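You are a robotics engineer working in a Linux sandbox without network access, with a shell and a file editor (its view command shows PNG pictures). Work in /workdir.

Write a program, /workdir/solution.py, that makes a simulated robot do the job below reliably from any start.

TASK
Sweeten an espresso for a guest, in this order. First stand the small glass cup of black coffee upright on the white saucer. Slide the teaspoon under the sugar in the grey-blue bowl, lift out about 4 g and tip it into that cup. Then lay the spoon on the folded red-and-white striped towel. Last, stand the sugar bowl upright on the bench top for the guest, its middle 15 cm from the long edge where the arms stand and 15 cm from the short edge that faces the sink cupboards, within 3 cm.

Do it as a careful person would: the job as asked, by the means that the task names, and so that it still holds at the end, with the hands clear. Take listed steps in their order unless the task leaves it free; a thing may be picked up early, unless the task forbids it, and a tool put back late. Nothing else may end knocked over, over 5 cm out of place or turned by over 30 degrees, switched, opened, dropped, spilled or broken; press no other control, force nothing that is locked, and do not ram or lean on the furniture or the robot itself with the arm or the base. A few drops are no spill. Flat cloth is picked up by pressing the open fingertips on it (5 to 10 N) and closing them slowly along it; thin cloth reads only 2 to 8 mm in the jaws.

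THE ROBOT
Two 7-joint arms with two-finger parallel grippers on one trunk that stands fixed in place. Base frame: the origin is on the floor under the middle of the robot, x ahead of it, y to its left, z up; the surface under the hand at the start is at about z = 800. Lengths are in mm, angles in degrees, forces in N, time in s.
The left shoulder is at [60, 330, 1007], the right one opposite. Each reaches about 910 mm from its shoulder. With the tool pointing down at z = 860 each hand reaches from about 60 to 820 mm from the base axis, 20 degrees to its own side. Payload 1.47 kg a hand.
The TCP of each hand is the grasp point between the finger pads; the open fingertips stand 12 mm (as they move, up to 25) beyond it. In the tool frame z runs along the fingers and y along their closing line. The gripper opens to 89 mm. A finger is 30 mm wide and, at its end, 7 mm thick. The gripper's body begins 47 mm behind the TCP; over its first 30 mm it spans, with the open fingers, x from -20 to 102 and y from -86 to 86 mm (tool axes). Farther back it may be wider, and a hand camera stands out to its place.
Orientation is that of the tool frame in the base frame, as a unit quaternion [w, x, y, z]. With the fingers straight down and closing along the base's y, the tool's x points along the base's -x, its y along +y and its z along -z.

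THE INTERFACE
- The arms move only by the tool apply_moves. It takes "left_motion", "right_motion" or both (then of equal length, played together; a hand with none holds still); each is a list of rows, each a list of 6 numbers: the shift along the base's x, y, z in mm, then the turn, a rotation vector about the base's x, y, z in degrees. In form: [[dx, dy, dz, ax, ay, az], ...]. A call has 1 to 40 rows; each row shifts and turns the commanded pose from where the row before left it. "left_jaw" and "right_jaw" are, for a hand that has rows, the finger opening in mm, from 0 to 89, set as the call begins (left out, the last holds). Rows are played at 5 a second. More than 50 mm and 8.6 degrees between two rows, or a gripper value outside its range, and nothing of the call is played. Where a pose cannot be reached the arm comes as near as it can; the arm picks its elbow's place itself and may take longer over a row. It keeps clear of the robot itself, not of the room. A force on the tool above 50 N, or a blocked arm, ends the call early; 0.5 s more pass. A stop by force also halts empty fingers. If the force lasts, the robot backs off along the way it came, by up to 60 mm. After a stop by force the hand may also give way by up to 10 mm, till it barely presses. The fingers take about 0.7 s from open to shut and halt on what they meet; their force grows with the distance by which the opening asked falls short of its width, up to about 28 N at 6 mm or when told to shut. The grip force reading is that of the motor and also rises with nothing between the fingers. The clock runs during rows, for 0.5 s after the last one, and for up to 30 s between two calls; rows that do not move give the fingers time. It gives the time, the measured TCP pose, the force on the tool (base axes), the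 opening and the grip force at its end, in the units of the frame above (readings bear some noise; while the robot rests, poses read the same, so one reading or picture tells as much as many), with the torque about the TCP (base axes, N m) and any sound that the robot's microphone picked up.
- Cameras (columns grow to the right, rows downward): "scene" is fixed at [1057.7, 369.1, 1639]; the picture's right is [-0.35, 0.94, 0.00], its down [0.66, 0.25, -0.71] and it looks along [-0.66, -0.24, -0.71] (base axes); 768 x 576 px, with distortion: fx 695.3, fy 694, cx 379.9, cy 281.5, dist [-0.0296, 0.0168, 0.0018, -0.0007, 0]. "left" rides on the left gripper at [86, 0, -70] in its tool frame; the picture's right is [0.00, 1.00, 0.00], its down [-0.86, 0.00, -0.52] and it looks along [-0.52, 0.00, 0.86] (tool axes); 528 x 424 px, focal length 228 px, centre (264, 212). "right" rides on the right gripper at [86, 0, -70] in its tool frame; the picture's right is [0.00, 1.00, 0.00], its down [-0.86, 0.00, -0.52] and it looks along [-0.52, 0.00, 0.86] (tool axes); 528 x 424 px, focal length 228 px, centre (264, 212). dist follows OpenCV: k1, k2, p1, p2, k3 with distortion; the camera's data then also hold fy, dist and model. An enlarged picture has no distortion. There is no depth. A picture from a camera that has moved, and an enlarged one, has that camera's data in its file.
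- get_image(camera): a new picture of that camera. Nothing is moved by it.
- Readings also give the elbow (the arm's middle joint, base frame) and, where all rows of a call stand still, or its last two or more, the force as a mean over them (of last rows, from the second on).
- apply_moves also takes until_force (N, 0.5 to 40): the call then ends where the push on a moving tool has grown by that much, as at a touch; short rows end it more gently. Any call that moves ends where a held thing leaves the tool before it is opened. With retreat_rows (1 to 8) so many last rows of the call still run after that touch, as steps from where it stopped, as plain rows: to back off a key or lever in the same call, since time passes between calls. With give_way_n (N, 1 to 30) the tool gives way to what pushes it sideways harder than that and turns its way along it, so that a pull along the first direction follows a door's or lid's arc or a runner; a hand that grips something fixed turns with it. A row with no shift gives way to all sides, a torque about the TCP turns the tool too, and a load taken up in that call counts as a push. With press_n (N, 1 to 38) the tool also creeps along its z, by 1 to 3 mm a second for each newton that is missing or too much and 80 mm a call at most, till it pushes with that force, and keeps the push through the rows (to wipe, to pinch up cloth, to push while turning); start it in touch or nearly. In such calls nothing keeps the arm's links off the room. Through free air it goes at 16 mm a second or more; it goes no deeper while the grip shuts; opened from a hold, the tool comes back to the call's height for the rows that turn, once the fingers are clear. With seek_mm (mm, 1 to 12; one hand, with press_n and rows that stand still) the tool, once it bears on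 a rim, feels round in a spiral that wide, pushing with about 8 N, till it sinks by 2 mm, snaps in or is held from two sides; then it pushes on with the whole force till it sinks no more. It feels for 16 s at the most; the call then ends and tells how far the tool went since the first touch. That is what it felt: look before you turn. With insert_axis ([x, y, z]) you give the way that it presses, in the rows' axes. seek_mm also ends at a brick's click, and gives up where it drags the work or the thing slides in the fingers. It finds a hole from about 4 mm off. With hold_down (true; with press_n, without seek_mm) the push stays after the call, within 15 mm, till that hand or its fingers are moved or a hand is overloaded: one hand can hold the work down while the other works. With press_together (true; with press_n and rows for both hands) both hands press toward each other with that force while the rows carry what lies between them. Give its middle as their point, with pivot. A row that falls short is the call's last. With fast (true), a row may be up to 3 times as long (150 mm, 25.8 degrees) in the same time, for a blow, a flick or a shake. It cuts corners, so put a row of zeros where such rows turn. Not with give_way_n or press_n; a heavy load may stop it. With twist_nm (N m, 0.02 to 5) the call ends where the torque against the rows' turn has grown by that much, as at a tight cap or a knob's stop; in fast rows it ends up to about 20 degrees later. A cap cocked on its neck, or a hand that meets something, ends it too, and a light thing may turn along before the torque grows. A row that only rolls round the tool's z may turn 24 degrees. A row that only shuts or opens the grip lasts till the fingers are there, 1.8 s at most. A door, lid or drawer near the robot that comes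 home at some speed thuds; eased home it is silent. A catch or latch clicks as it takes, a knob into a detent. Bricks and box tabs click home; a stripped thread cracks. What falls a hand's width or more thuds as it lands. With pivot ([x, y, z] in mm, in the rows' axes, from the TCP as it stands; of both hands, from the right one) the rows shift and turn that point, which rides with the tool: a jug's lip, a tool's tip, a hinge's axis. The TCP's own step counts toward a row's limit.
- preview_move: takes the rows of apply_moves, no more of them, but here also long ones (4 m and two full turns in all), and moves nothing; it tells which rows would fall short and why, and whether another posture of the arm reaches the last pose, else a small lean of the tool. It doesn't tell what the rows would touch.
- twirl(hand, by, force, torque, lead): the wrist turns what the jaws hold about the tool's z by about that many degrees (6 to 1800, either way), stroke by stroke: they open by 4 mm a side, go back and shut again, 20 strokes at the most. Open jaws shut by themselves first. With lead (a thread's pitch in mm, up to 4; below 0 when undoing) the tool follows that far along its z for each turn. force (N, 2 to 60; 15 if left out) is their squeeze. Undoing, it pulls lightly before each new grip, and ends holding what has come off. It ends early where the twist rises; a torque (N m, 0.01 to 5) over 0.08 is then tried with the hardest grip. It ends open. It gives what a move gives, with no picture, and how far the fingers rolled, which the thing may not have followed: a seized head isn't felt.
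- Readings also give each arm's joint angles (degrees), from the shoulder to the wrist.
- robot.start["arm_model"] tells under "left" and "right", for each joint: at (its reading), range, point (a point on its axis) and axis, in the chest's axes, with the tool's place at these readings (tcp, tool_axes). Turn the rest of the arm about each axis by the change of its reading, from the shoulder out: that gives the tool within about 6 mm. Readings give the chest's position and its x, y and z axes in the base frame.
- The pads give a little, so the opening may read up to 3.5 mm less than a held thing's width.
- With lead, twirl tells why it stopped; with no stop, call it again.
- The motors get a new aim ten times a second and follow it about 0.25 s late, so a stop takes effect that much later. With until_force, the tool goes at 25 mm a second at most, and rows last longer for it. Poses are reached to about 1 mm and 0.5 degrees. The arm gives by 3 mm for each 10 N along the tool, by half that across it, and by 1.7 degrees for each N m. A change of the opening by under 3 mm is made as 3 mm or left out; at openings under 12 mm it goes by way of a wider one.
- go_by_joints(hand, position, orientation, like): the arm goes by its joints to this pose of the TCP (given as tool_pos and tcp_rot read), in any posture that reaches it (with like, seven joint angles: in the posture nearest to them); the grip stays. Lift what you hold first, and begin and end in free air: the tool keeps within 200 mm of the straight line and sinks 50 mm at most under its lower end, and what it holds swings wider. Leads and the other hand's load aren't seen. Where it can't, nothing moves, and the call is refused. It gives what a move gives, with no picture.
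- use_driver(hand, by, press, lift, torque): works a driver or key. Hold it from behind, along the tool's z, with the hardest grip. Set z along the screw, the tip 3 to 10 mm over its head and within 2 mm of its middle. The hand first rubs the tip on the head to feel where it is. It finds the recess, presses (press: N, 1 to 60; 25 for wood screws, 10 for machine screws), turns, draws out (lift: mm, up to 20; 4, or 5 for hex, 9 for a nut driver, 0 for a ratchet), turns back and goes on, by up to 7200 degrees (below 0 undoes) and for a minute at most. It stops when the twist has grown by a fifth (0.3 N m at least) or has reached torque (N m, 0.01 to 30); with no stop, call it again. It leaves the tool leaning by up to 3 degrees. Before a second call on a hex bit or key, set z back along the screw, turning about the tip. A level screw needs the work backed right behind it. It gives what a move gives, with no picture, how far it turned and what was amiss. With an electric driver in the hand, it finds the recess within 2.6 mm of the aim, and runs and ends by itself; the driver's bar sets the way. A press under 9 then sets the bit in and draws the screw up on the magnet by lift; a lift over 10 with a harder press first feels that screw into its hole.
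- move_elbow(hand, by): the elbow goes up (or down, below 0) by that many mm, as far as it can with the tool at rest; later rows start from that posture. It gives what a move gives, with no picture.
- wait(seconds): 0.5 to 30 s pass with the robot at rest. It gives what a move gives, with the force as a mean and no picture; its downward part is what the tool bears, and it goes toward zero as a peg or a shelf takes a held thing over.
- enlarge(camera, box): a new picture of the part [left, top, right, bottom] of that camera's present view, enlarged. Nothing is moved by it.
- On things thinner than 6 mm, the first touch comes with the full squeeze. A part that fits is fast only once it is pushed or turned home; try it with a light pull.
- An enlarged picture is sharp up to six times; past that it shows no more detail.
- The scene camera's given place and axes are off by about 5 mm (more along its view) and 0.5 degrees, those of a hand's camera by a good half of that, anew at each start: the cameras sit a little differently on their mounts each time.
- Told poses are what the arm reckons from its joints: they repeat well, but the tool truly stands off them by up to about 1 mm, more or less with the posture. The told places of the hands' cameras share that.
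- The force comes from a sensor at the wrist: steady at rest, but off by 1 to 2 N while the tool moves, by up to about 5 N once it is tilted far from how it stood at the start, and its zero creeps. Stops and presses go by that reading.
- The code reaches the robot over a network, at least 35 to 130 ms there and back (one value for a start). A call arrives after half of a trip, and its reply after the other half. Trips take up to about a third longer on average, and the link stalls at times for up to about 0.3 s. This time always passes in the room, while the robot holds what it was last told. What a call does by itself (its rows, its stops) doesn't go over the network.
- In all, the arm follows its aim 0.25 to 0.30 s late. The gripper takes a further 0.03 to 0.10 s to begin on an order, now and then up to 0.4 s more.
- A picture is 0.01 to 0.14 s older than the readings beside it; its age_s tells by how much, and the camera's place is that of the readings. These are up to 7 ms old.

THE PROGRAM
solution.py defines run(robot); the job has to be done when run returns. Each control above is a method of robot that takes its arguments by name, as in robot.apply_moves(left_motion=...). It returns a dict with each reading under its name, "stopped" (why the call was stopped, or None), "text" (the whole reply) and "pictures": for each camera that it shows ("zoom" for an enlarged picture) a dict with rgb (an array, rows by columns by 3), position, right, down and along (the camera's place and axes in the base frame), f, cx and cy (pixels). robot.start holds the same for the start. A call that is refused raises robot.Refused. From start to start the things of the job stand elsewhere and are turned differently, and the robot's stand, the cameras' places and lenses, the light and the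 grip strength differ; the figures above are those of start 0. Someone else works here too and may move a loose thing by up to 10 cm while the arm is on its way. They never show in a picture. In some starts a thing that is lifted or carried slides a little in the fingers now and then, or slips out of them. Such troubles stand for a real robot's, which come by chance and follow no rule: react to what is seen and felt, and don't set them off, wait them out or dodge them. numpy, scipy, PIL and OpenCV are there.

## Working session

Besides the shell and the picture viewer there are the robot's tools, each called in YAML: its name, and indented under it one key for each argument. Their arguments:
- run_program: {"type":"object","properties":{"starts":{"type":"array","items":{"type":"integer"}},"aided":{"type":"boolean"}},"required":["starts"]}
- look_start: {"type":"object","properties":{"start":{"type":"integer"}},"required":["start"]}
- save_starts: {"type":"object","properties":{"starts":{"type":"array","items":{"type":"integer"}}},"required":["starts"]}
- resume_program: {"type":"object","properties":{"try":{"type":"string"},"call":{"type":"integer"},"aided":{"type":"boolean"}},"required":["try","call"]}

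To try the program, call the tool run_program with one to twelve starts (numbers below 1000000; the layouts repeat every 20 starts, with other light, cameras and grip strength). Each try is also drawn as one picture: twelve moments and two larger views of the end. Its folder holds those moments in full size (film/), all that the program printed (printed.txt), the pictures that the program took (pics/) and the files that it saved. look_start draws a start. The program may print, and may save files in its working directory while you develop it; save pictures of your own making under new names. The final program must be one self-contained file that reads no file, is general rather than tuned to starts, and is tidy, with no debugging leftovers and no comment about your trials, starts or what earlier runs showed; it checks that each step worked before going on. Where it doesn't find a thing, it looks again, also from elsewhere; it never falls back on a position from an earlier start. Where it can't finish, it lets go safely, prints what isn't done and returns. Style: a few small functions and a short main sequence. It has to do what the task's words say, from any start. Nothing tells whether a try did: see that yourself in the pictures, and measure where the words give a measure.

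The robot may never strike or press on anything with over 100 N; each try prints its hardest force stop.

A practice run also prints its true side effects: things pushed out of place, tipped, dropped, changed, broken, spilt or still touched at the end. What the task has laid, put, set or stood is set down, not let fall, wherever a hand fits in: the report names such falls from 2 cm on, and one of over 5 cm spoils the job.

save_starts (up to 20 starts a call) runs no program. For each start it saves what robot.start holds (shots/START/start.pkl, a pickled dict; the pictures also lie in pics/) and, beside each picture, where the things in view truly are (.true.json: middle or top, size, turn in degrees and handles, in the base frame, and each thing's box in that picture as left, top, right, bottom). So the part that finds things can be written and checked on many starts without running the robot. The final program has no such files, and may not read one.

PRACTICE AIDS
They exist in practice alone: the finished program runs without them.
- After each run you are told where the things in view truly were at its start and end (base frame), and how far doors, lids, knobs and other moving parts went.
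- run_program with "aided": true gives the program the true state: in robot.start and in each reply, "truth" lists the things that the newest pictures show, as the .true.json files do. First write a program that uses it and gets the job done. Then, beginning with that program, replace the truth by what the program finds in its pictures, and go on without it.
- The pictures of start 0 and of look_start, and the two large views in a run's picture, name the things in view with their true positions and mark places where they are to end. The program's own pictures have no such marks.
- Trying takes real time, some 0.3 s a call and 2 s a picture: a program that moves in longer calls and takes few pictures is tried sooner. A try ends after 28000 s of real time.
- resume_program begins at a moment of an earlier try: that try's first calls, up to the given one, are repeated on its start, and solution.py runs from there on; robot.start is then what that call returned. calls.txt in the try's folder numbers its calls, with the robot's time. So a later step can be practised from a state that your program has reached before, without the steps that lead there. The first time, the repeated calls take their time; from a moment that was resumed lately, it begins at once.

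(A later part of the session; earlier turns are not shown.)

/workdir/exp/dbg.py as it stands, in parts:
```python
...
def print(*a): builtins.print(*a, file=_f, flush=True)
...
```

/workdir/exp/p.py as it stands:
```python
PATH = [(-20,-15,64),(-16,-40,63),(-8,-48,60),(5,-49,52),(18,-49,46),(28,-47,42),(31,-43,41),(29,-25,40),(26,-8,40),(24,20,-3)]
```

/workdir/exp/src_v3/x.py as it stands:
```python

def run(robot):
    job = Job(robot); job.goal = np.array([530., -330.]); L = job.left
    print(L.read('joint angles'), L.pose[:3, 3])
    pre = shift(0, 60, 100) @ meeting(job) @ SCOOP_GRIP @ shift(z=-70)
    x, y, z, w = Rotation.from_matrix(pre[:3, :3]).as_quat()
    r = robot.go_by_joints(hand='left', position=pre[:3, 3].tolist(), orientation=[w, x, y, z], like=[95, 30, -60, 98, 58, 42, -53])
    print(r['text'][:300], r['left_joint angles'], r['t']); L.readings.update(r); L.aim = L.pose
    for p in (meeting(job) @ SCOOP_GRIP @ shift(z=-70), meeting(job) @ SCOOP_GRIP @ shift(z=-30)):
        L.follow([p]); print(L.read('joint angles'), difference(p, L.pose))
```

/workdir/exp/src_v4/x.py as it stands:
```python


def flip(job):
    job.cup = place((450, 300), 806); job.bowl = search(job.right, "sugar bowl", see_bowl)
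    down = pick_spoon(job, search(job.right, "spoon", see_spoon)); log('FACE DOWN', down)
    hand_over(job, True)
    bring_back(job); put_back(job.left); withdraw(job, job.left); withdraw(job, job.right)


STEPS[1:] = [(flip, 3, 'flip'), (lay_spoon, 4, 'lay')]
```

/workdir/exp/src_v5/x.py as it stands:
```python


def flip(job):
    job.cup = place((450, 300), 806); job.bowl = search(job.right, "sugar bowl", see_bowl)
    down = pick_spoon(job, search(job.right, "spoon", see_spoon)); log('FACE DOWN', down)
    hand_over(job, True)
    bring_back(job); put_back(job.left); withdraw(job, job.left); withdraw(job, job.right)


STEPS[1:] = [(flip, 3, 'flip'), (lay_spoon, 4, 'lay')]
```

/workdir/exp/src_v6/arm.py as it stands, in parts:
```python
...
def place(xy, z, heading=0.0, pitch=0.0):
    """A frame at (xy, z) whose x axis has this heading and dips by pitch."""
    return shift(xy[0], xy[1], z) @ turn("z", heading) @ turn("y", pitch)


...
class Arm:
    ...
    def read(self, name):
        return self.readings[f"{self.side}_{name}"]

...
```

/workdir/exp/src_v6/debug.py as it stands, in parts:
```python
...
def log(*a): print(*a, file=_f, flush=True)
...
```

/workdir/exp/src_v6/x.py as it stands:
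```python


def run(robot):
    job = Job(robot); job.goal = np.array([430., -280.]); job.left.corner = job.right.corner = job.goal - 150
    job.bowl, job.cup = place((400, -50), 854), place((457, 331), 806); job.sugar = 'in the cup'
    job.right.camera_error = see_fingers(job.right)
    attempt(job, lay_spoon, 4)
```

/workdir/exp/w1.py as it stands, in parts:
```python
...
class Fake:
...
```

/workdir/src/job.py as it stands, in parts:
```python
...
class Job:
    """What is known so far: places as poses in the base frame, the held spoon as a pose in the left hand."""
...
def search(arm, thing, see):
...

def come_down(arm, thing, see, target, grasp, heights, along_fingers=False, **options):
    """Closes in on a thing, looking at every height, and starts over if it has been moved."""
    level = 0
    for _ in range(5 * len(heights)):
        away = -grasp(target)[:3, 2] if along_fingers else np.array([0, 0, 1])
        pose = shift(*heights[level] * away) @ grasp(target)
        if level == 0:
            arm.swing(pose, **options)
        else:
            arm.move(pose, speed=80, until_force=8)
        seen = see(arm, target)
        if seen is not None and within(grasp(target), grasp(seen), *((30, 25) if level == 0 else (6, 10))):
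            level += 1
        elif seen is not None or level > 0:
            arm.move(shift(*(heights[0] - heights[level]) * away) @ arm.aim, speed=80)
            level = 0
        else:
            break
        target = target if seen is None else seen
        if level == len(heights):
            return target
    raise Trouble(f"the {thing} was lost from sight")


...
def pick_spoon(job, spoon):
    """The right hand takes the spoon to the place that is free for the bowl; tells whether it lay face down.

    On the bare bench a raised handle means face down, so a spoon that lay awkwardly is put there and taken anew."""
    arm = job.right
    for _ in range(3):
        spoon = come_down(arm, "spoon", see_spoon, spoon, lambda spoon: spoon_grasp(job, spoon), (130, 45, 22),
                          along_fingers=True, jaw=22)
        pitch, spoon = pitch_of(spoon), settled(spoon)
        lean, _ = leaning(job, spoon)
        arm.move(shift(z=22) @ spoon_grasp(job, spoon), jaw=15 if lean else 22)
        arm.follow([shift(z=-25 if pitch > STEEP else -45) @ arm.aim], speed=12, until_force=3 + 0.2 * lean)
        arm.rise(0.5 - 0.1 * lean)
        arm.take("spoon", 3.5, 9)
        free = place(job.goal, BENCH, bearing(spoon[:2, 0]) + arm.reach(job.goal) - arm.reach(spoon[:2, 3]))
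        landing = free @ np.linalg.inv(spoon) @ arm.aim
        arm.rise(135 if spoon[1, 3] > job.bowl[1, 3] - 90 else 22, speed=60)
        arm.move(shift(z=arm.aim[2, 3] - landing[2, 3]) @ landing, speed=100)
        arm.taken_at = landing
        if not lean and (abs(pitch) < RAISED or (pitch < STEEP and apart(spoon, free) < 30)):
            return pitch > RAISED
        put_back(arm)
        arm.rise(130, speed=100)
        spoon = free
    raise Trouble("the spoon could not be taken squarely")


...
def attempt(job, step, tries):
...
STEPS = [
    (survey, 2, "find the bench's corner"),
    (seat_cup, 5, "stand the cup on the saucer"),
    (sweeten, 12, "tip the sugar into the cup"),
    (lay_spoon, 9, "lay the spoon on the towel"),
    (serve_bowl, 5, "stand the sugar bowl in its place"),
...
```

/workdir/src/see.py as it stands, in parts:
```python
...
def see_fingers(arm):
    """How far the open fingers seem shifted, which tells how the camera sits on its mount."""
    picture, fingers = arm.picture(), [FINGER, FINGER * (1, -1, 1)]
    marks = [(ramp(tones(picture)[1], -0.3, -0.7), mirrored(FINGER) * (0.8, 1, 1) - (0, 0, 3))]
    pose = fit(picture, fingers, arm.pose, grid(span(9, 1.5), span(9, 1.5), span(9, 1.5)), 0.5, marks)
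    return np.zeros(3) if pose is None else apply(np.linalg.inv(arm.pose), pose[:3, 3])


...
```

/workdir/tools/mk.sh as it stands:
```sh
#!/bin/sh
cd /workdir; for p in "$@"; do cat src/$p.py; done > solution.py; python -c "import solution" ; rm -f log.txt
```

```bash
cd /workdir && cat src/debug.py exp/w1.py exp/w2.py tools/sum.py tools/sugar.py; ls runs | tail -20; df -h /workdir | tail -1
```

```text
import pickle as _pk
np.set_printoptions(precision=1, suppress=True, linewidth=200)
_f = open('log.txt', 'w')
def log(*a): print(*a, file=_f, flush=True)
ALL = {}
def T(rd):
    t = rd.get('truth')
    if t is not None:
        t = t['things'] if isinstance(t, dict) else t
        ALL.update({x['name']: x for x in t})
    return ALL
_play = Arm.play
def _logged(a, rows, jaw=None, **o):
    s = _play(a, rows, jaw, **o); p = a.pose
    log('  ', a.readings['t'], a.side[0], p[:3, 3].round(0), 'h', round(heading_of(p)), 'F', a.read('force'), 'w', a.read('width'), np.round(a.read('joint angles')).astype(int), 'ez', round(a.read('elbow')[2]), s and s[:80] or '')
    return s
Arm.play = _logged
_gbj = Arm.go_by_joints
def _g(a, *x, **o): log('BY JOINTS from', np.round(a.read('joint angles')).astype(int)); _gbj(a, *x, **o)
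Arm.go_by_joints = _g
_n = [0]; _tag = ['x']
def record(arm, tag, picture, **extra):
    p = dict(picture); p['rgb'] = cv2.imencode('.png', p['rgb'])[1]
    _n[0] += 1; log('   rec', _n[0], tag)
    _pk.dump(dict(tag=tag, side=arm.side, picture=p, pose=arm.pose, width=arm.read('width'), holding=arm.load, truth=dict(ALL), t=arm.readings['t'], calibrated=True, **extra), open(f'rec{_n[0]:03d}_{tag}.pkl', 'wb'))
class _Spy:
    def __init__(s, r): s._r = r
    def __getattr__(s, k):
        v = getattr(s._r, k)
        if k not in ('get_image', 'enlarge'): return v
        def f(**o):
            r = v(**o); T(r); return r
        return f
_init = Arm.__init__
def _i(a, robot, *x): T(robot.start); _init(a, _Spy(robot), *x)
Arm.__init__ = _i
_pic, _close = Arm.picture, Arm.close_up
def _p(a):
    p = _pic(a); record(a, _tag[0], p, args=_tag[1:]); return p
def _c(a, *x):
    p = _close(a, *x); record(a, _tag[0] + 'Z', p, args=_tag[1:]); return p
Arm.picture, Arm.close_up = _p, _c
def _true(k):
    t = ALL.get({'cup': 'small glass cup', 'bowl': 'sugar bowl', 'spoon': 'teaspoon', 'towel': 'folded tea towel', 'corner': 'sugar box'}.get(k, k))
    if t: return np.array(t['centre'][:2]) - (13 * unit(t['yaw']) if k == 'cup' else (120, 380) if k == 'corner' else 0)
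def _wrap(k):
    f = globals()['see_' + k]
    def g(arm, *x):
        _tag[:] = [k, *x]; r = f(arm, *x)
        if k in ('held_spoon', 'heap'):
            if r[0] is None: log('SEE', k, None)
            else:
                d = SCOOP_GRIP @ np.linalg.inv(arm.pose) @ r[0] if k != 'heap' else np.linalg.inv(x[0]) @ r[0]
                log('SEE', k, apply(d, HANDLE_END if k != 'heap' else SCOOP_MIDDLE) - (HANDLE_END if k != 'heap' else SCOOP_MIDDLE), Rotation.from_matrix(d[:3, :3]).as_euler('ZYX', degrees=True), round(float(r[1]), 2),
                    apply(np.linalg.inv(r[0]), ALL['teaspoon']['centre']) - (0, 0, 6) if ALL else '')
        elif k == 'fingers' or r is None: log('SEE', k, r)
        elif k == 'held_cup': log('SEE', k, r[:3, 3] - x[0][:3, 3])
        else: log('SEE', k, r[:3, 3], round(bearing(r[:2, 0])), 'err', r[:2, 3] - _true(k) if _true(k) is not None else '')
        return r
    globals()['see_' + k] = g
for _k in ('fingers', 'corner', 'cup', 'saucer', 'bowl', 'spoon', 'towel', 'held_spoon', 'held_cup', 'heap'): _wrap(_k)
import json,glob,sys
exec(open('/workdir/src/arm.py').read()+open('/workdir/src/fit.py').read()+open('/workdir/src/see.py').read()+open('/workdir/src/job.py').read())
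np.set_printoptions(precision=1,suppress=True,linewidth=200)
def log(*a): print(*a)
class Fake:
    def __init__(s,run,k):
        f=glob.glob(f'/workdir/runs/{run}/pics/{k:03d}_*.png')[0]; j=json.load(open(f[:-3]+'json'))
        s.p={k:np.array(v) if isinstance(v,list) else v for k,v in j.items()}; s.p['rgb']=cv2.imread(f)[...,::-1]
        C=np.eye(4); C[:3,0]=-s.p['down']; C[:3,1]=s.p['right']; C[:3,2]=s.p['along']; C[:3,3]=s.p['position']
        s.pose=C@np.linalg.inv(CAMERA@turn('y',-31))
    def close_up(s,*a): return s.p
    picture=close_up
def desc(sp):
    d=SCOOP_GRIP@sp; return apply(d,HANDLE_END)-HANDLE_END, Rotation.from_matrix(d[:3,:3]).as_euler('ZYX',degrees=True)
if __name__=='__main__':
    sp=np.linalg.inv(SCOOP_GRIP)
    for k,slide in ((104,10),(142,0),(147,0)):
        a=Fake('043_start413',k); r,c=see_held_spoon(a,a.pose@sp,slide); sp=np.linalg.inv(a.pose)@r; print(k,desc(sp),c)
    for k in (110,126,141,142,147):
        a=Fake('043_start413',k); n=a.pose@np.linalg.inv(SCOOP_GRIP); print(k,a.pose[:3,3],Rotation.from_matrix(n[:3,:3]).as_euler('ZYX',degrees=True))
exec(open('/workdir/exp/w1.py').read().split("if __name__")[0])
sc=[]
def log(*a):
    if a[0]=='   fit': sc.append(round(float(a[1]),2))
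def d(p): return np.r_[p[:3,3], bearing(p[:2,0]), pitch_of(p)]
err=see_fingers(Fake('048_start430',2)); print(err)
near=place((382,-150),800,-63)
for k in (143,146,148,155,157,164,166,168,175,177,179,183,185,206,208):
    a=Fake('048_start430',k); a.serves=lambda p:np.ones(len(p),bool); a.p['position']=a.p['position']-a.pose[:3,:3]@err
    r=see_spoon(a,near)
    print('pic',k,'hand z',a.pose[2,3].round(),'->',None if r is None else d(r),sc[-1])
    if r is not None: near=r
import sys,glob,re,numpy as np
for d in sorted(glob.glob(f'/workdir/runs/{sys.argv[1]}*')):
    L=open(d+'/log.txt').read().split('\n'); J={'l':[],'r':[]}; ev=[]; last={}
    for l in L:
        m=re.match(r'\s+([\d.]+) ([lr]) (\[.*?\]) h .*? w \S+ \[(.*?)\] ez (\d+)',l)
        if m: J[m[2]].append([*map(int,m[4].split()),int(m[5])]); last=m
        if l.startswith('GRAMS'): ev.append(l.split()[1][:4]+'g')
        if l.startswith('TROUBLE'): ev.append(f'[{last[1]}s {last[2]} {last[3]} {l[8:]}]')
    o=''
    for k,v in J.items():
        v=np.array(v); o+=f' {k}: J1 {np.abs(v[:,0]).max()} J7 {np.abs(v[:,6]).max()} J6min {v[:,5].min()} ez {v[:,7].min()}'
    print(d.split('/')[-1],o,' '.join(ev))
import sys,glob,json,cv2,numpy as np
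rows=[]
for d in sorted(glob.glob(f'/workdir/runs/{sys.argv[1]}*')):
    F=sorted(f for f in glob.glob(d+'/pics/*.json') if 'scene' not in f and 'true' not in f); J=[json.load(open(f)) for f in F]
    heap=[i for i,(f,j) in enumerate(zip(F,J)) if 'zoom' in f and abs(j['position'][2]-985)<4 and j['along'][0]>0.5 and abs(j['along'][1])<0.05]
    k=heap[-1]; n=next(i for i in range(k,len(F)) if 'right' in F[i])
    ims=[cv2.resize(cv2.imread(F[i][:-4]+'png'),(240,193),interpolation=cv2.INTER_AREA) for i in (k,n-2,n-1)]
    cv2.putText(ims[0],d[-3:]+f' x{len(heap)//2}',(4,16),0,.55,(0,255,255),2)
    rows.append(np.hstack(ims))
rows+=[rows[0]*0]*(len(rows)%2)
cv2.imwrite('/workdir/view/a.png',np.vstack([np.hstack(rows[i:i+2]) for i in range(0,len(rows),2)]))
048_start433
048_start434
048_start435
049_start27
049_start47
049_start67
049_start7
050_start47
050_start67
050_start7
051_start107
051_start27
051_start7
051_start87
052_start400
052_start403
052_start409
052_start410
052_start430
052_start434
/dev/vda        252G  6.6G   75G   9% /
```

```bash
cd /workdir && python exp/w2.py; cat src/x.py; cat runs/048_start430/printed.txt
```

```text
[-1.1  3.   2. ]
pic 143 hand z 1048.0 -> [ 384.1 -150.6  799.9  -64.    -0.2] 0.47
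pic 146 hand z 956.0 -> [ 380.7 -149.4  799.7  -63.    -0.4] 0.43
pic 148 hand z 872.0 -> [ 379.2 -150.2  800.3  -59.8    0.3] 0.35
pic 155 hand z 955.0 -> [ 380.1 -147.2  799.8  -60.1   -0.3] 0.36
pic 157 hand z 870.0 -> [ 379.4 -149.8  799.7  -59.6   -0.4] 0.37
pic 164 hand z 956.0 -> [ 380.2 -148.   799.1  -63.    -1.1] 0.4
pic 166 hand z 871.0 -> [ 386.7 -149.   794.5  -68.5   -6.7] 0.39
pic 168 hand z 847.0 -> [ 379.4 -151.2  796.2  -58.3   -4.6] 0.38
pic 175 hand z 956.0 -> [ 380.7 -148.4  799.6  -63.2   -0.5] 0.4
pic 177 hand z 871.0 -> [ 386.8 -148.9  794.   -68.6   -7.4] 0.39
pic 179 hand z 847.0 -> [ 378.9 -150.9  795.8  -58.3   -5.1] 0.38
pic 183 hand z 963.0 -> [ 376.4 -148.3  800.   -58.3    0. ] 0.4
pic 185 hand z 870.0 -> [ 379.1 -150.2  800.   -59.7    0. ] 0.36
pic 206 hand z 957.0 -> [ 379.5 -149.2  801.1  -61.5    1.4] 0.42
pic 208 hand z 871.0 -> [ 386.  -149.1  794.9  -67.4   -6.3] 0.39

def trial(job):
    L, R = job.left, job.right
    job.bowl = search(R, "sugar bowl", see_bowl)
    hand_over(job, face_down=pick_spoon(job, search(R, "spoon", see_spoon))); L.rise(70, speed=60)
    rng = np.random.default_rng(int(L.readings['t'] * 10))
    for k in range(3):
        above = spoon_at(job, rim_of(job.bowl), -20, 60, 35)
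        L.swing(above, speed=100, spin=25)
        if k == 0: L.go_by_joints(above, SCOOPING)
        job.bowl = see_bowl(L, job.bowl); rim = rim_of(job.bowl)
        eye = shift(-192, 0, 73) @ place(rim[:2, 3], rim[2, 3], 180) @ tool(-12) @ np.linalg.inv(CAMERA)
        if k == 0: R.go_by_joints(shift(0, -170, 80) @ eye, WATCHING, jaw=89)
        R.move(eye)
        p = 32
        scoop(job, rim, p); out = [weigh(job, rim)]
        while out[-1] and out[-1] > 3.2 and p < 46:
            p += 2.5
            lead_spoon(job, rim, [(22, -4, 14), (24, -8, p)], speed=20, spin=15, rest=1)
            lead_spoon(job, rim, [(22, 0, 14)], speed=20, spin=15)
            out.append(weigh(job, rim))
        print([g and round(float(g), 1) for g in out])
        tip_back(job)

def run(robot):
    job = Job(robot); survey(job); job.cup = place((700, 472), 800)
    try: attempt(job, trial, 2)
    except Trouble as t: print(t)
The spoon has shifted in the left hand.
The spoon was lost from sight.
The spoon was lost from sight.
The spoon was lost from sight.
The spoon was lost from sight.
The spoon was lost from sight.
The spoon was lost from sight.
The spoon was lost from sight.
The spoon was lost from sight.
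The spoon was lost from sight.
The spoon was lost from sight.
The spoon was lost from sight.
Stopped: every attempt failed. Not done: tip the sugar into the cup; lay the spoon on the towel; stand the sugar bowl in its place
```

```bash
cd /workdir && cat > exp/z1.py <<'P'
import glob,re
import numpy as np
for d in sorted(glob.glob('runs/*')):
    try: L=open(d+'/log.txt').read().split('\n')
    except: continue
    seq=[];z=None;pit=None
    for l in L:
        m=re.match(r'\s+([\d.]+) r \[\s*(\S+)\s+(\S+)\s+(\S+)\s*\]',l)
        if m: z=float(m[4])
        m=re.search(r'shades .* pitch (\S+)',l)
        if m: pit=float(m[1])
        if l.startswith('SEE spoon') and 'None' not in l and pit is not None: seq.append((int(z),pit))
    if seq and max(abs(p) for _,p in seq)>4.5: print(d[5:],' '.join(f'{z}:{p}' for z,p in seq))
P
python exp/z1.py | cut -c1-420 | tail -40
```

```text
035_start207 1048:-0.0 955:1.0 871:0.6 848:0.5 932:15.4
035_start210 1047:0.4 956:-0.6 871:0.5 847:0.8 934:8.3
035_start211 1048:0.1 953:5.2 867:0.9 844:0.8 956:0.3 871:-0.5 847:0.5 935:7.8
035_start215 1048:-1.8 952:-8.9 868:0.5 845:0.4 1048:-3.0 956:1.0 871:1.3 847:1.3 933:16.0
035_start218 1048:-0.8 955:-1.6 872:-0.2 848:0.5 933:9.8
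036_start27 1047:34.0 955:39.8 885:38.1 867:38.7 955:0.6 870:0.3 848:1.2 1048:2.8 956:1.8 870:1.8 848:1.6 934:14.1
037_start300 1047:0.7 955:0.3 870:0.1 847:-0.2 1048:-2.7 955:0.2 870:-2.5 847:-0.0 1048:0.3 956:0.4 870:0.0 848:-0.4 933:12.4
037_start301 1048:-0.3 956:0.0 870:0.5 848:0.7 934:6.0
037_start302 1048:-4.1 957:0.6 871:1.8 848:0.7 933:11.7
037_start303 1047:-3.0 955:0.6 871:2.8 956:1.2 870:0.8 848:0.6 934:8.2
037_start304 1048:0.4 955:1.3 871:0.3 847:4.0 933:7.6
037_start305 1047:-1.9 951:0.3 867:-4.8 844:0.3 955:1.2 870:0.7 847:0.4 1048:2.1 955:0.9 870:0.7 847:0.5 1047:29.5 957:35.2 884:34.1 955:35.0 885:44.7 943:33.8 885:34.0 866:34.7 955:35.5 885:45.2 866:35.0 954:34.6 884:34.8 866:35.2 956:0.1 870:-0.2 847:0.6 1048:10.2 953:0.0 870:-0.2 848:-0.4 933:15.0
037_start306 1048:11.7 952:-0.2 869:1.0 847:-0.3 933:6.0
037_start307 1048:1.2 955:1.3 871:1.0 848:1.3 1048:4.1 956:1.4 871:1.5 848:0.7 934:4.6
037_start308 1048:-3.0 956:1.3 870:0.8 848:0.8 932:5.6
037_start309 1048:3.3 955:1.0 870:1.0 847:0.2 956:0.8 870:0.9 847:1.4 1048:2.2 956:1.3 870:1.3 848:0.6 1047:3.1 956:1.1 870:0.5 847:1.0 1048:1.6 956:0.3 871:1.3 848:1.5 934:6.0
037_start310 1048:-0.0 956:-0.4 870:1.2 847:1.0 933:8.7
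037_start311 1049:-0.8 953:2.7 955:0.8 953:-10.1 867:2.1 844:0.5 956:1.0 870:0.6 847:0.9 933:8.4
038_start206 1047:-4.6 955:-0.6 870:0.7 847:0.3 931:12.9
038_start213 1048:-2.5 951:-0.9 867:0.8 844:0.5 1047:-2.3 952:0.9 866:20.3 962:1.5 952:8.4 868:2.1 844:0.9 1048:-3.5 951:1.4 868:-5.8 844:1.4 1048:2.1 952:-0.4 867:0.8 845:10.8 951:-3.4 868:1.1 953:1.2 867:20.8 962:1.6 952:0.7 868:20.2 963:1.2 952:0.6 867:20.3 962:1.9 952:-0.3 1048:-0.4 952:0.8 867:-5.3 844:0.9 1048:1.4 951:2.3 867:0.7 844:2.0 1048:2.9 953:2.8 868:1.4 953:3.8 868:4.0 952:0.0 868:5.2 952:-3.3 867:2.5 
038_start307 1048:-3.1 955:1.7 871:0.5 848:0.8 933:13.2
038_start310 1048:0.5 955:0.9 870:1.3 847:1.0 933:9.2
040_start213 1047:-2.3 955:1.1 1048:0.6 953:1.0 869:1.1 1048:-1.6 953:1.4 869:1.0 845:1.1 955:3.1 870:1.3 848:1.8 1048:1.5 955:0.8 870:0.6 847:0.5 1048:-0.0 956:1.1 870:1.7 848:1.4 934:-10.6
040_start215 1047:-0.9 956:0.9 870:0.5 848:1.0 1048:-1.7 956:1.6 872:1.5 848:0.9 932:18.0
040_start305 1047:-1.0 955:0.3 870:0.5 847:0.4 956:2.9 870:1.0 847:1.4 1047:0.8 955:-3.1 869:-8.3 847:29.0 959:36.8 952:24.1 883:29.4 958:33.8 884:27.0 960:41.8 948:-6.2 954:0.5 871:-9.7 848:-9.2 956:0.7 870:0.1 847:0.9 1048:-4.2 956:-0.3 871:0.2 847:0.0 934:15.4
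040_start309 1048:3.8 955:1.1 870:0.8 847:1.0 1048:2.4 955:2.0 871:1.2 848:1.4 934:5.9
040_start315 1047:-9.8 954:-1.0 870:0.1 847:0.4 1048:-8.6 954:1.3 871:0.7 848:1.2 934:15.2
041_start213 1048:-1.6 953:1.3 869:0.9 847:1.1 1049:-2.6 954:1.2 869:1.6 846:1.5 956:1.4 870:1.4 847:1.1 1047:2.9 955:1.2 870:1.0 847:1.1 1048:1.9 955:2.4 871:1.4 848:1.4 934:-8.5
041_start305 1048:-1.9 951:0.5 870:0.1 846:0.4 954:0.8 871:0.2 848:0.2 934:15.4
041_start332 1048:2.1 957:0.1 871:-0.2 848:0.7 934:11.5
041_start334 1048:1.5 954:0.8 870:0.1 847:-0.2 934:7.3
041_start335 1047:-9.7 955:-0.2 870:0.1 848:0.3 932:20.5
041_start336 1049:0.3 955:-0.4 871:-0.2 847:0.5 932:13.6
041_start337 1048:-1.7 956:-9.0 871:19.1 962:0.9 871:0.2 848:0.1 934:7.0
041_start338 1048:0.3 955:0.6 871:0.1 848:0.6 933:10.5
041_start339 1048:0.2 956:-0.2 870:1.5 847:1.6 934:7.5
047_start420 1048:2.4 944:-0.2 865:0.6 844:-0.0 956:1.6 871:0.6 848:-0.3 956:0.9 870:1.4 847:1.5 933:11.9
049_start27 1048:-4.6
052_start400 1048:-6.0 956:1.5 870:0.6 953:1.6 869:1.0 846:0.9 955:1.1 871:1.3 848:0.9
052_start409 1048:0.4 955:1.4 870:1.1 847:1.2 1048:-9.3 955:1.3 871:1.4 848:2.4
```

```bash
cd /workdir && python - <<'P'
import re
s=open('src/job.py').read()
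s=s.replace("def come_down(arm, thing, see, target, grasp, heights, along_fingers=False, **options):","def come_down(arm, thing, see, target, grasp, heights, along_fingers=False, slack=(6, 10), **options):")
s=s.replace("*((30, 25) if level == 0 else (6, 10))):","*((30, 25) if level == 0 else slack)):")
s=s.replace("along_fingers=True, jaw=22)","along_fingers=True, slack=(10, 14), jaw=22)")
open('src/job.py','w').write(s)
P
cp src/x.py exp/x_yield.py
sed -n 100,116p runs/048_start430/calls.txt | cut -c1-200
cat > exp/z2.py <<'P'
exec(open('/workdir/exp/w1.py').read().split("if __name__")[0])
def log(*a): pass
import glob
print(sorted(glob.glob('/workdir/runs/048_start430/pics/00*png')))
for k in (1,2): print(see_fingers(Fake('048_start430',k)))
P
python exp/z2.py
```

```text
100 192.9 s go_by_joints
101 193.7 s apply_moves
102 195.0 s apply_moves
103 197.2 s go_by_joints
104 198.0 s apply_moves
105 200.3 s apply_moves
106 201.5 s apply_moves
107 203.0 s apply_moves
108 204.2 s apply_moves
109 207.7 s apply_moves
110 208.5 s go_by_joints
111 209.3 s apply_moves
112 211.5 s apply_moves
113 211.5 s get_image
114 212.4 s enlarge
115 214.7 s apply_moves
116 214.7 s get_image
['/workdir/runs/048_start430/pics/000_left.png', '/workdir/runs/048_start430/pics/000_right.png', '/workdir/runs/048_start430/pics/000_scene.png', '/workdir/runs/048_start430/pics/001_left.png', '/workdir/runs/048_start430/pics/002_right.png', '/workdir/runs/048_start430/pics/005_right.png', '/workdir/runs/048_start430/pics/008_left.png', '/workdir/runs/048_start430/pics/009_zoom.png']
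[-1.8 -0.2  5. ]
[-1.1  3.   2. ]
```

```bash
cd /workdir && cat > src/x.py <<'P'

def run(robot):
    job = Job(robot)
    job.left.camera_error, job.right.camera_error = np.array([-1.8, -0.2, 5.]), np.array([-1.1, 3., 2.])
    job.goal = np.array([430., -230.]); job.left.corner = job.right.corner = job.goal - 150
    job.bowl, job.cup = place((400, 0), 854), place((360, 441), 806)
    for step, tries, _ in STEPS[2:]:
        attempt(job, step, tries)
    print('done')
P
tools/mk.sh arm fit see debug job x
```

```text
(no output)
```

resume_program:
  try: "048_start430"
  call: 111
  aided: true

```text
start 430: the program ran to its end; ended at 543 s after 193 calls; force stops 0; side effects: none; picture: runs/053_start430/film.png
truly, at the start (base frame, mm): small glass cup middle [660.0, 314.0, 838.0], turned 130.0 degrees; saucer middle [360.0, 441.0, 810.0], turned 174.0 degrees; teaspoon middle [396.0, -306.0, 807.0], turned -3.0 degrees; sugar bowl middle [400.0, 0.0, 883.0], turned -90.0 degrees; folded tea towel middle [602.0, -39.0, 808.0], turned -108.0 degrees; coffee bench front top [420.0, 570.0, 800.0], turned -90.0 degrees; sugar box middle [400.0, 0.0, 827.0], turned -90.0 degrees; folding cup shelf middle [601.0, 878.0, 945.0], turned to 92.0 degrees (shut 0.0, open 92.0); used vanilla coffee capsule middle [618.0, 737.0, 814.0], turned -86.0 degrees; steam wand middle [671.0, 807.0, 940.0], turned to 0.0 degrees (shut 0.0, open 72.0); steam machine drip tray middle [642.0, 833.0, 828.0], turned -55.0 degrees
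truly, at the end (base frame, mm): small glass cup middle [361.0, 451.0, 844.0], turned 88.0 degrees; saucer middle [360.0, 441.0, 810.0], turned 174.0 degrees; teaspoon middle [605.0, -38.0, 824.0], turned 28.0 degrees; sugar bowl middle [430.0, -229.0, 829.0], turned -90.0 degrees; folded tea towel middle [602.0, -39.0, 808.0], turned -108.0 degrees; coffee bench front top [420.0, 570.0, 800.0], turned -90.0 degrees; sugar box middle [400.0, 0.0, 827.0], turned -90.0 degrees; decaf coffee capsule middle [774.0, -66.0, 818.0], turned 55.0 degrees; steel waste bowl middle [820.0, -270.0, 835.0], turned -90.0 degrees; used dark coffee capsule middle [817.0, -251.0, 817.0], turned -90.0 degrees; vanilla coffee capsule middle [822.0, -119.0, 818.0], turned 105.0 degrees; decaf coffee capsule middle [823.0, -68.0, 818.0], turned -180.0 degrees; double-wall glass mug middle [807.0, 513.0, 852.0], turned -6.0 degrees; froth dial middle [842.0, 236.0, 1029.0], turned to 60.0 degrees (shut -60.0, open 60.0); wooden capsule tray middle [825.0, -45.0, 809.0], turned -93.0 degrees; dark coffee capsule middle [783.0, 29.0, 818.0], turned -38.0 degrees
truly, parts that move: folding cup shelf turns from 0 (shut) to 92 (open) degrees: 92 at the start, 92 to 92 on the way, 92 at the end; steam wand turns from 0 (shut) to 72 (open) degrees: 0 at the start, 0 to 0 on the way, 0 at the end; froth dial turns from -60 (shut) to 60 (open) degrees: 60 at the start, 60 to 60 on the way, 60 at the end; latte machine capsule lid turns from 0 (shut) to 85 (open) degrees: -0 at the start, -0 to -0 on the way, -0 at the end; espresso button slides from 0 (shut) to 2 (open) mm: -0 at the start, -0 to -0 on the way, -0 at the end; long coffee button slides from 0 (shut) to 2 (open) mm: -0 at the start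, -0 to -0 on the way, -0 at the end; latte button slides from 0 (shut) to 2 (open) mm: -0 at the start, -0 to -0 on the way, -0 at the end; frother button slides from 0 (shut) to 2 (open) mm: -0 at the start, -0 to -0 on the way, -0 at the end
The spoon slipped out of the right hand.
The spoon slipped out of the right hand.
The spoon slipped out of the right hand.
done
```

```bash
cd /workdir && ls runs | tail -3 && grep -E "STEP|TROUBLE|GRAMS|REGRIP|ACCEPTED|SEE (spoon|held_spoon|heap)" runs/053_start430/log.txt | cut -c1-150
```

```text
052_start430
052_start434
053_start430
STEP sweeten
SEE spoon [ 384.1 -150.9  798.2] -64 err [ 2.1 -0.9]
SEE spoon [ 378.7 -151.   799.4] -60 err [-3.3 -1. ]
SEE spoon [ 379.2 -150.1  799.9] -60 err [-2.8 -0.1]
SEE spoon [ 379.8 -150.5  800.9] -60 err [-2.2 -0.5]
TROUBLE the spoon slipped out of the right hand
STEP sweeten
SEE spoon [ 397.7 -175.5  800.4] -67 err [ 2.7 -1.5]
SEE spoon [ 394.3 -172.6  800.6] -66 err [-0.7  1.4]
SEE spoon [ 395.3 -172.8  801.3] -66 err [0.3 1.2]
SEE spoon [ 395.8 -172.6  801.4] -66 err [0.8 1.4]
SEE held_spoon [ 0.3 -0.9 -0. ] [-0.  -1.5  8.5] 0.29 [ 1.1  1.5 -0.3]
SEE heap [ 1.4 -0.  -5.5] [0.  4.4 0. ] 3.13 [-0.6  1.3  0. ]
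SEE heap [-0.8 -0.   1.2] [ 0.  -1.6  0. ] 2.77 [-0.5  1.3 -0.5]
GRAMS 2.9498843210937498
SEE heap [ 0.7 -0.  -0.4] [0.  1.6 0. ] 3.79 [-0.4  1.3 -0.8]
SEE heap [-0.9  0.   0.5] [ 0. -0.  0.] 3.62 [-0.3  1.4 -1.9]
GRAMS 3.7016071207031245
ACCEPTED 3.7016071207031245
SEE held_spoon [ 0.6 -1.6  3.6] [0.8 3.5 6.7] 0.76 [ 0.1  1.7 -1. ]
SEE held_spoon [ 0.6 -2.6  3.5] [ 1.1  6.6 -0.5] 0.23 [-0.6  1.8 -2. ]
STEP lay_spoon
SEE held_spoon [-4.9 -1.  -0. ] [-0.  10.7  1. ] 0.28 [ 2.4  1.8 -1.5]
TROUBLE the spoon slipped out of the right hand
STEP lay_spoon
SEE spoon [ 436.9 -228.7  801.8] -48 err [ 0.9 -1.7]
SEE spoon [ 434.3 -226.1  800.6] -48 err [-1.7  0.9]
SEE spoon [ 435.1 -226.6  801.3] -48 err [-0.9  0.4]
SEE spoon [ 435.1 -226.8  801.2] -48 err [-0.9  0.2]
TROUBLE the spoon slipped out of the right hand
STEP lay_spoon
SEE spoon [ 434.8 -226.7  799.7] -48 err [ 0.8 -1.7]
SEE spoon [ 432.5 -223.9  800.9] -47 err [-1.5  1.1]
SEE spoon [ 433.  -224.8  801.4] -47 err [-1.   0.2]
SEE spoon [ 433.2 -224.5  801.3] -48 err [-0.8  0.5]
SEE spoon [604.4 -37.8 808.7] 28 err [-0.6  0.2]
STEP serve_bowl
```

View /workdir/runs/053_start430/film.png

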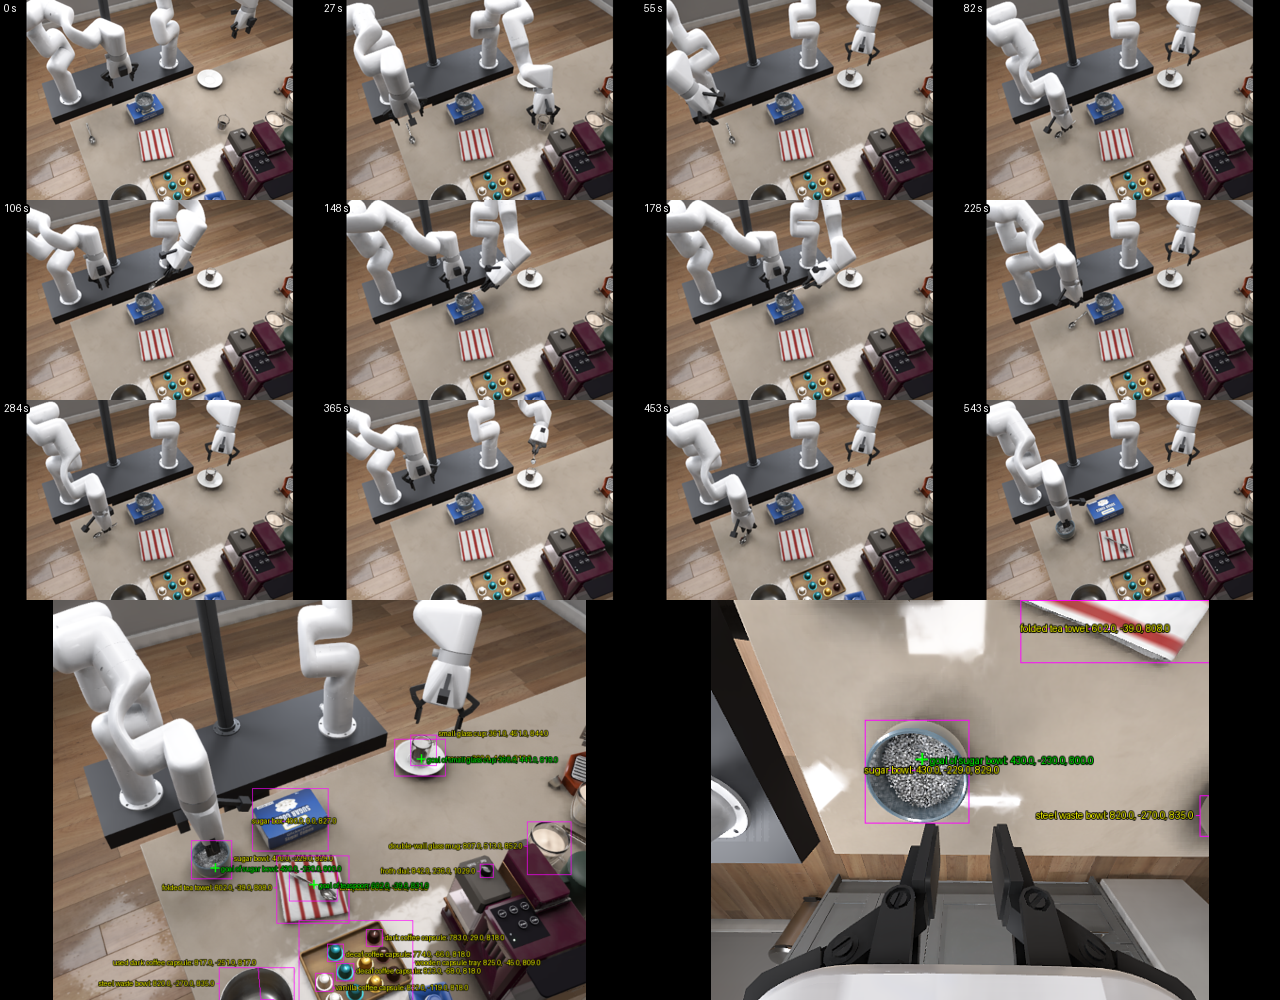

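```bash
cd /workdir && tools/mk.sh arm fit see debug job
```

```text
(no output)
```

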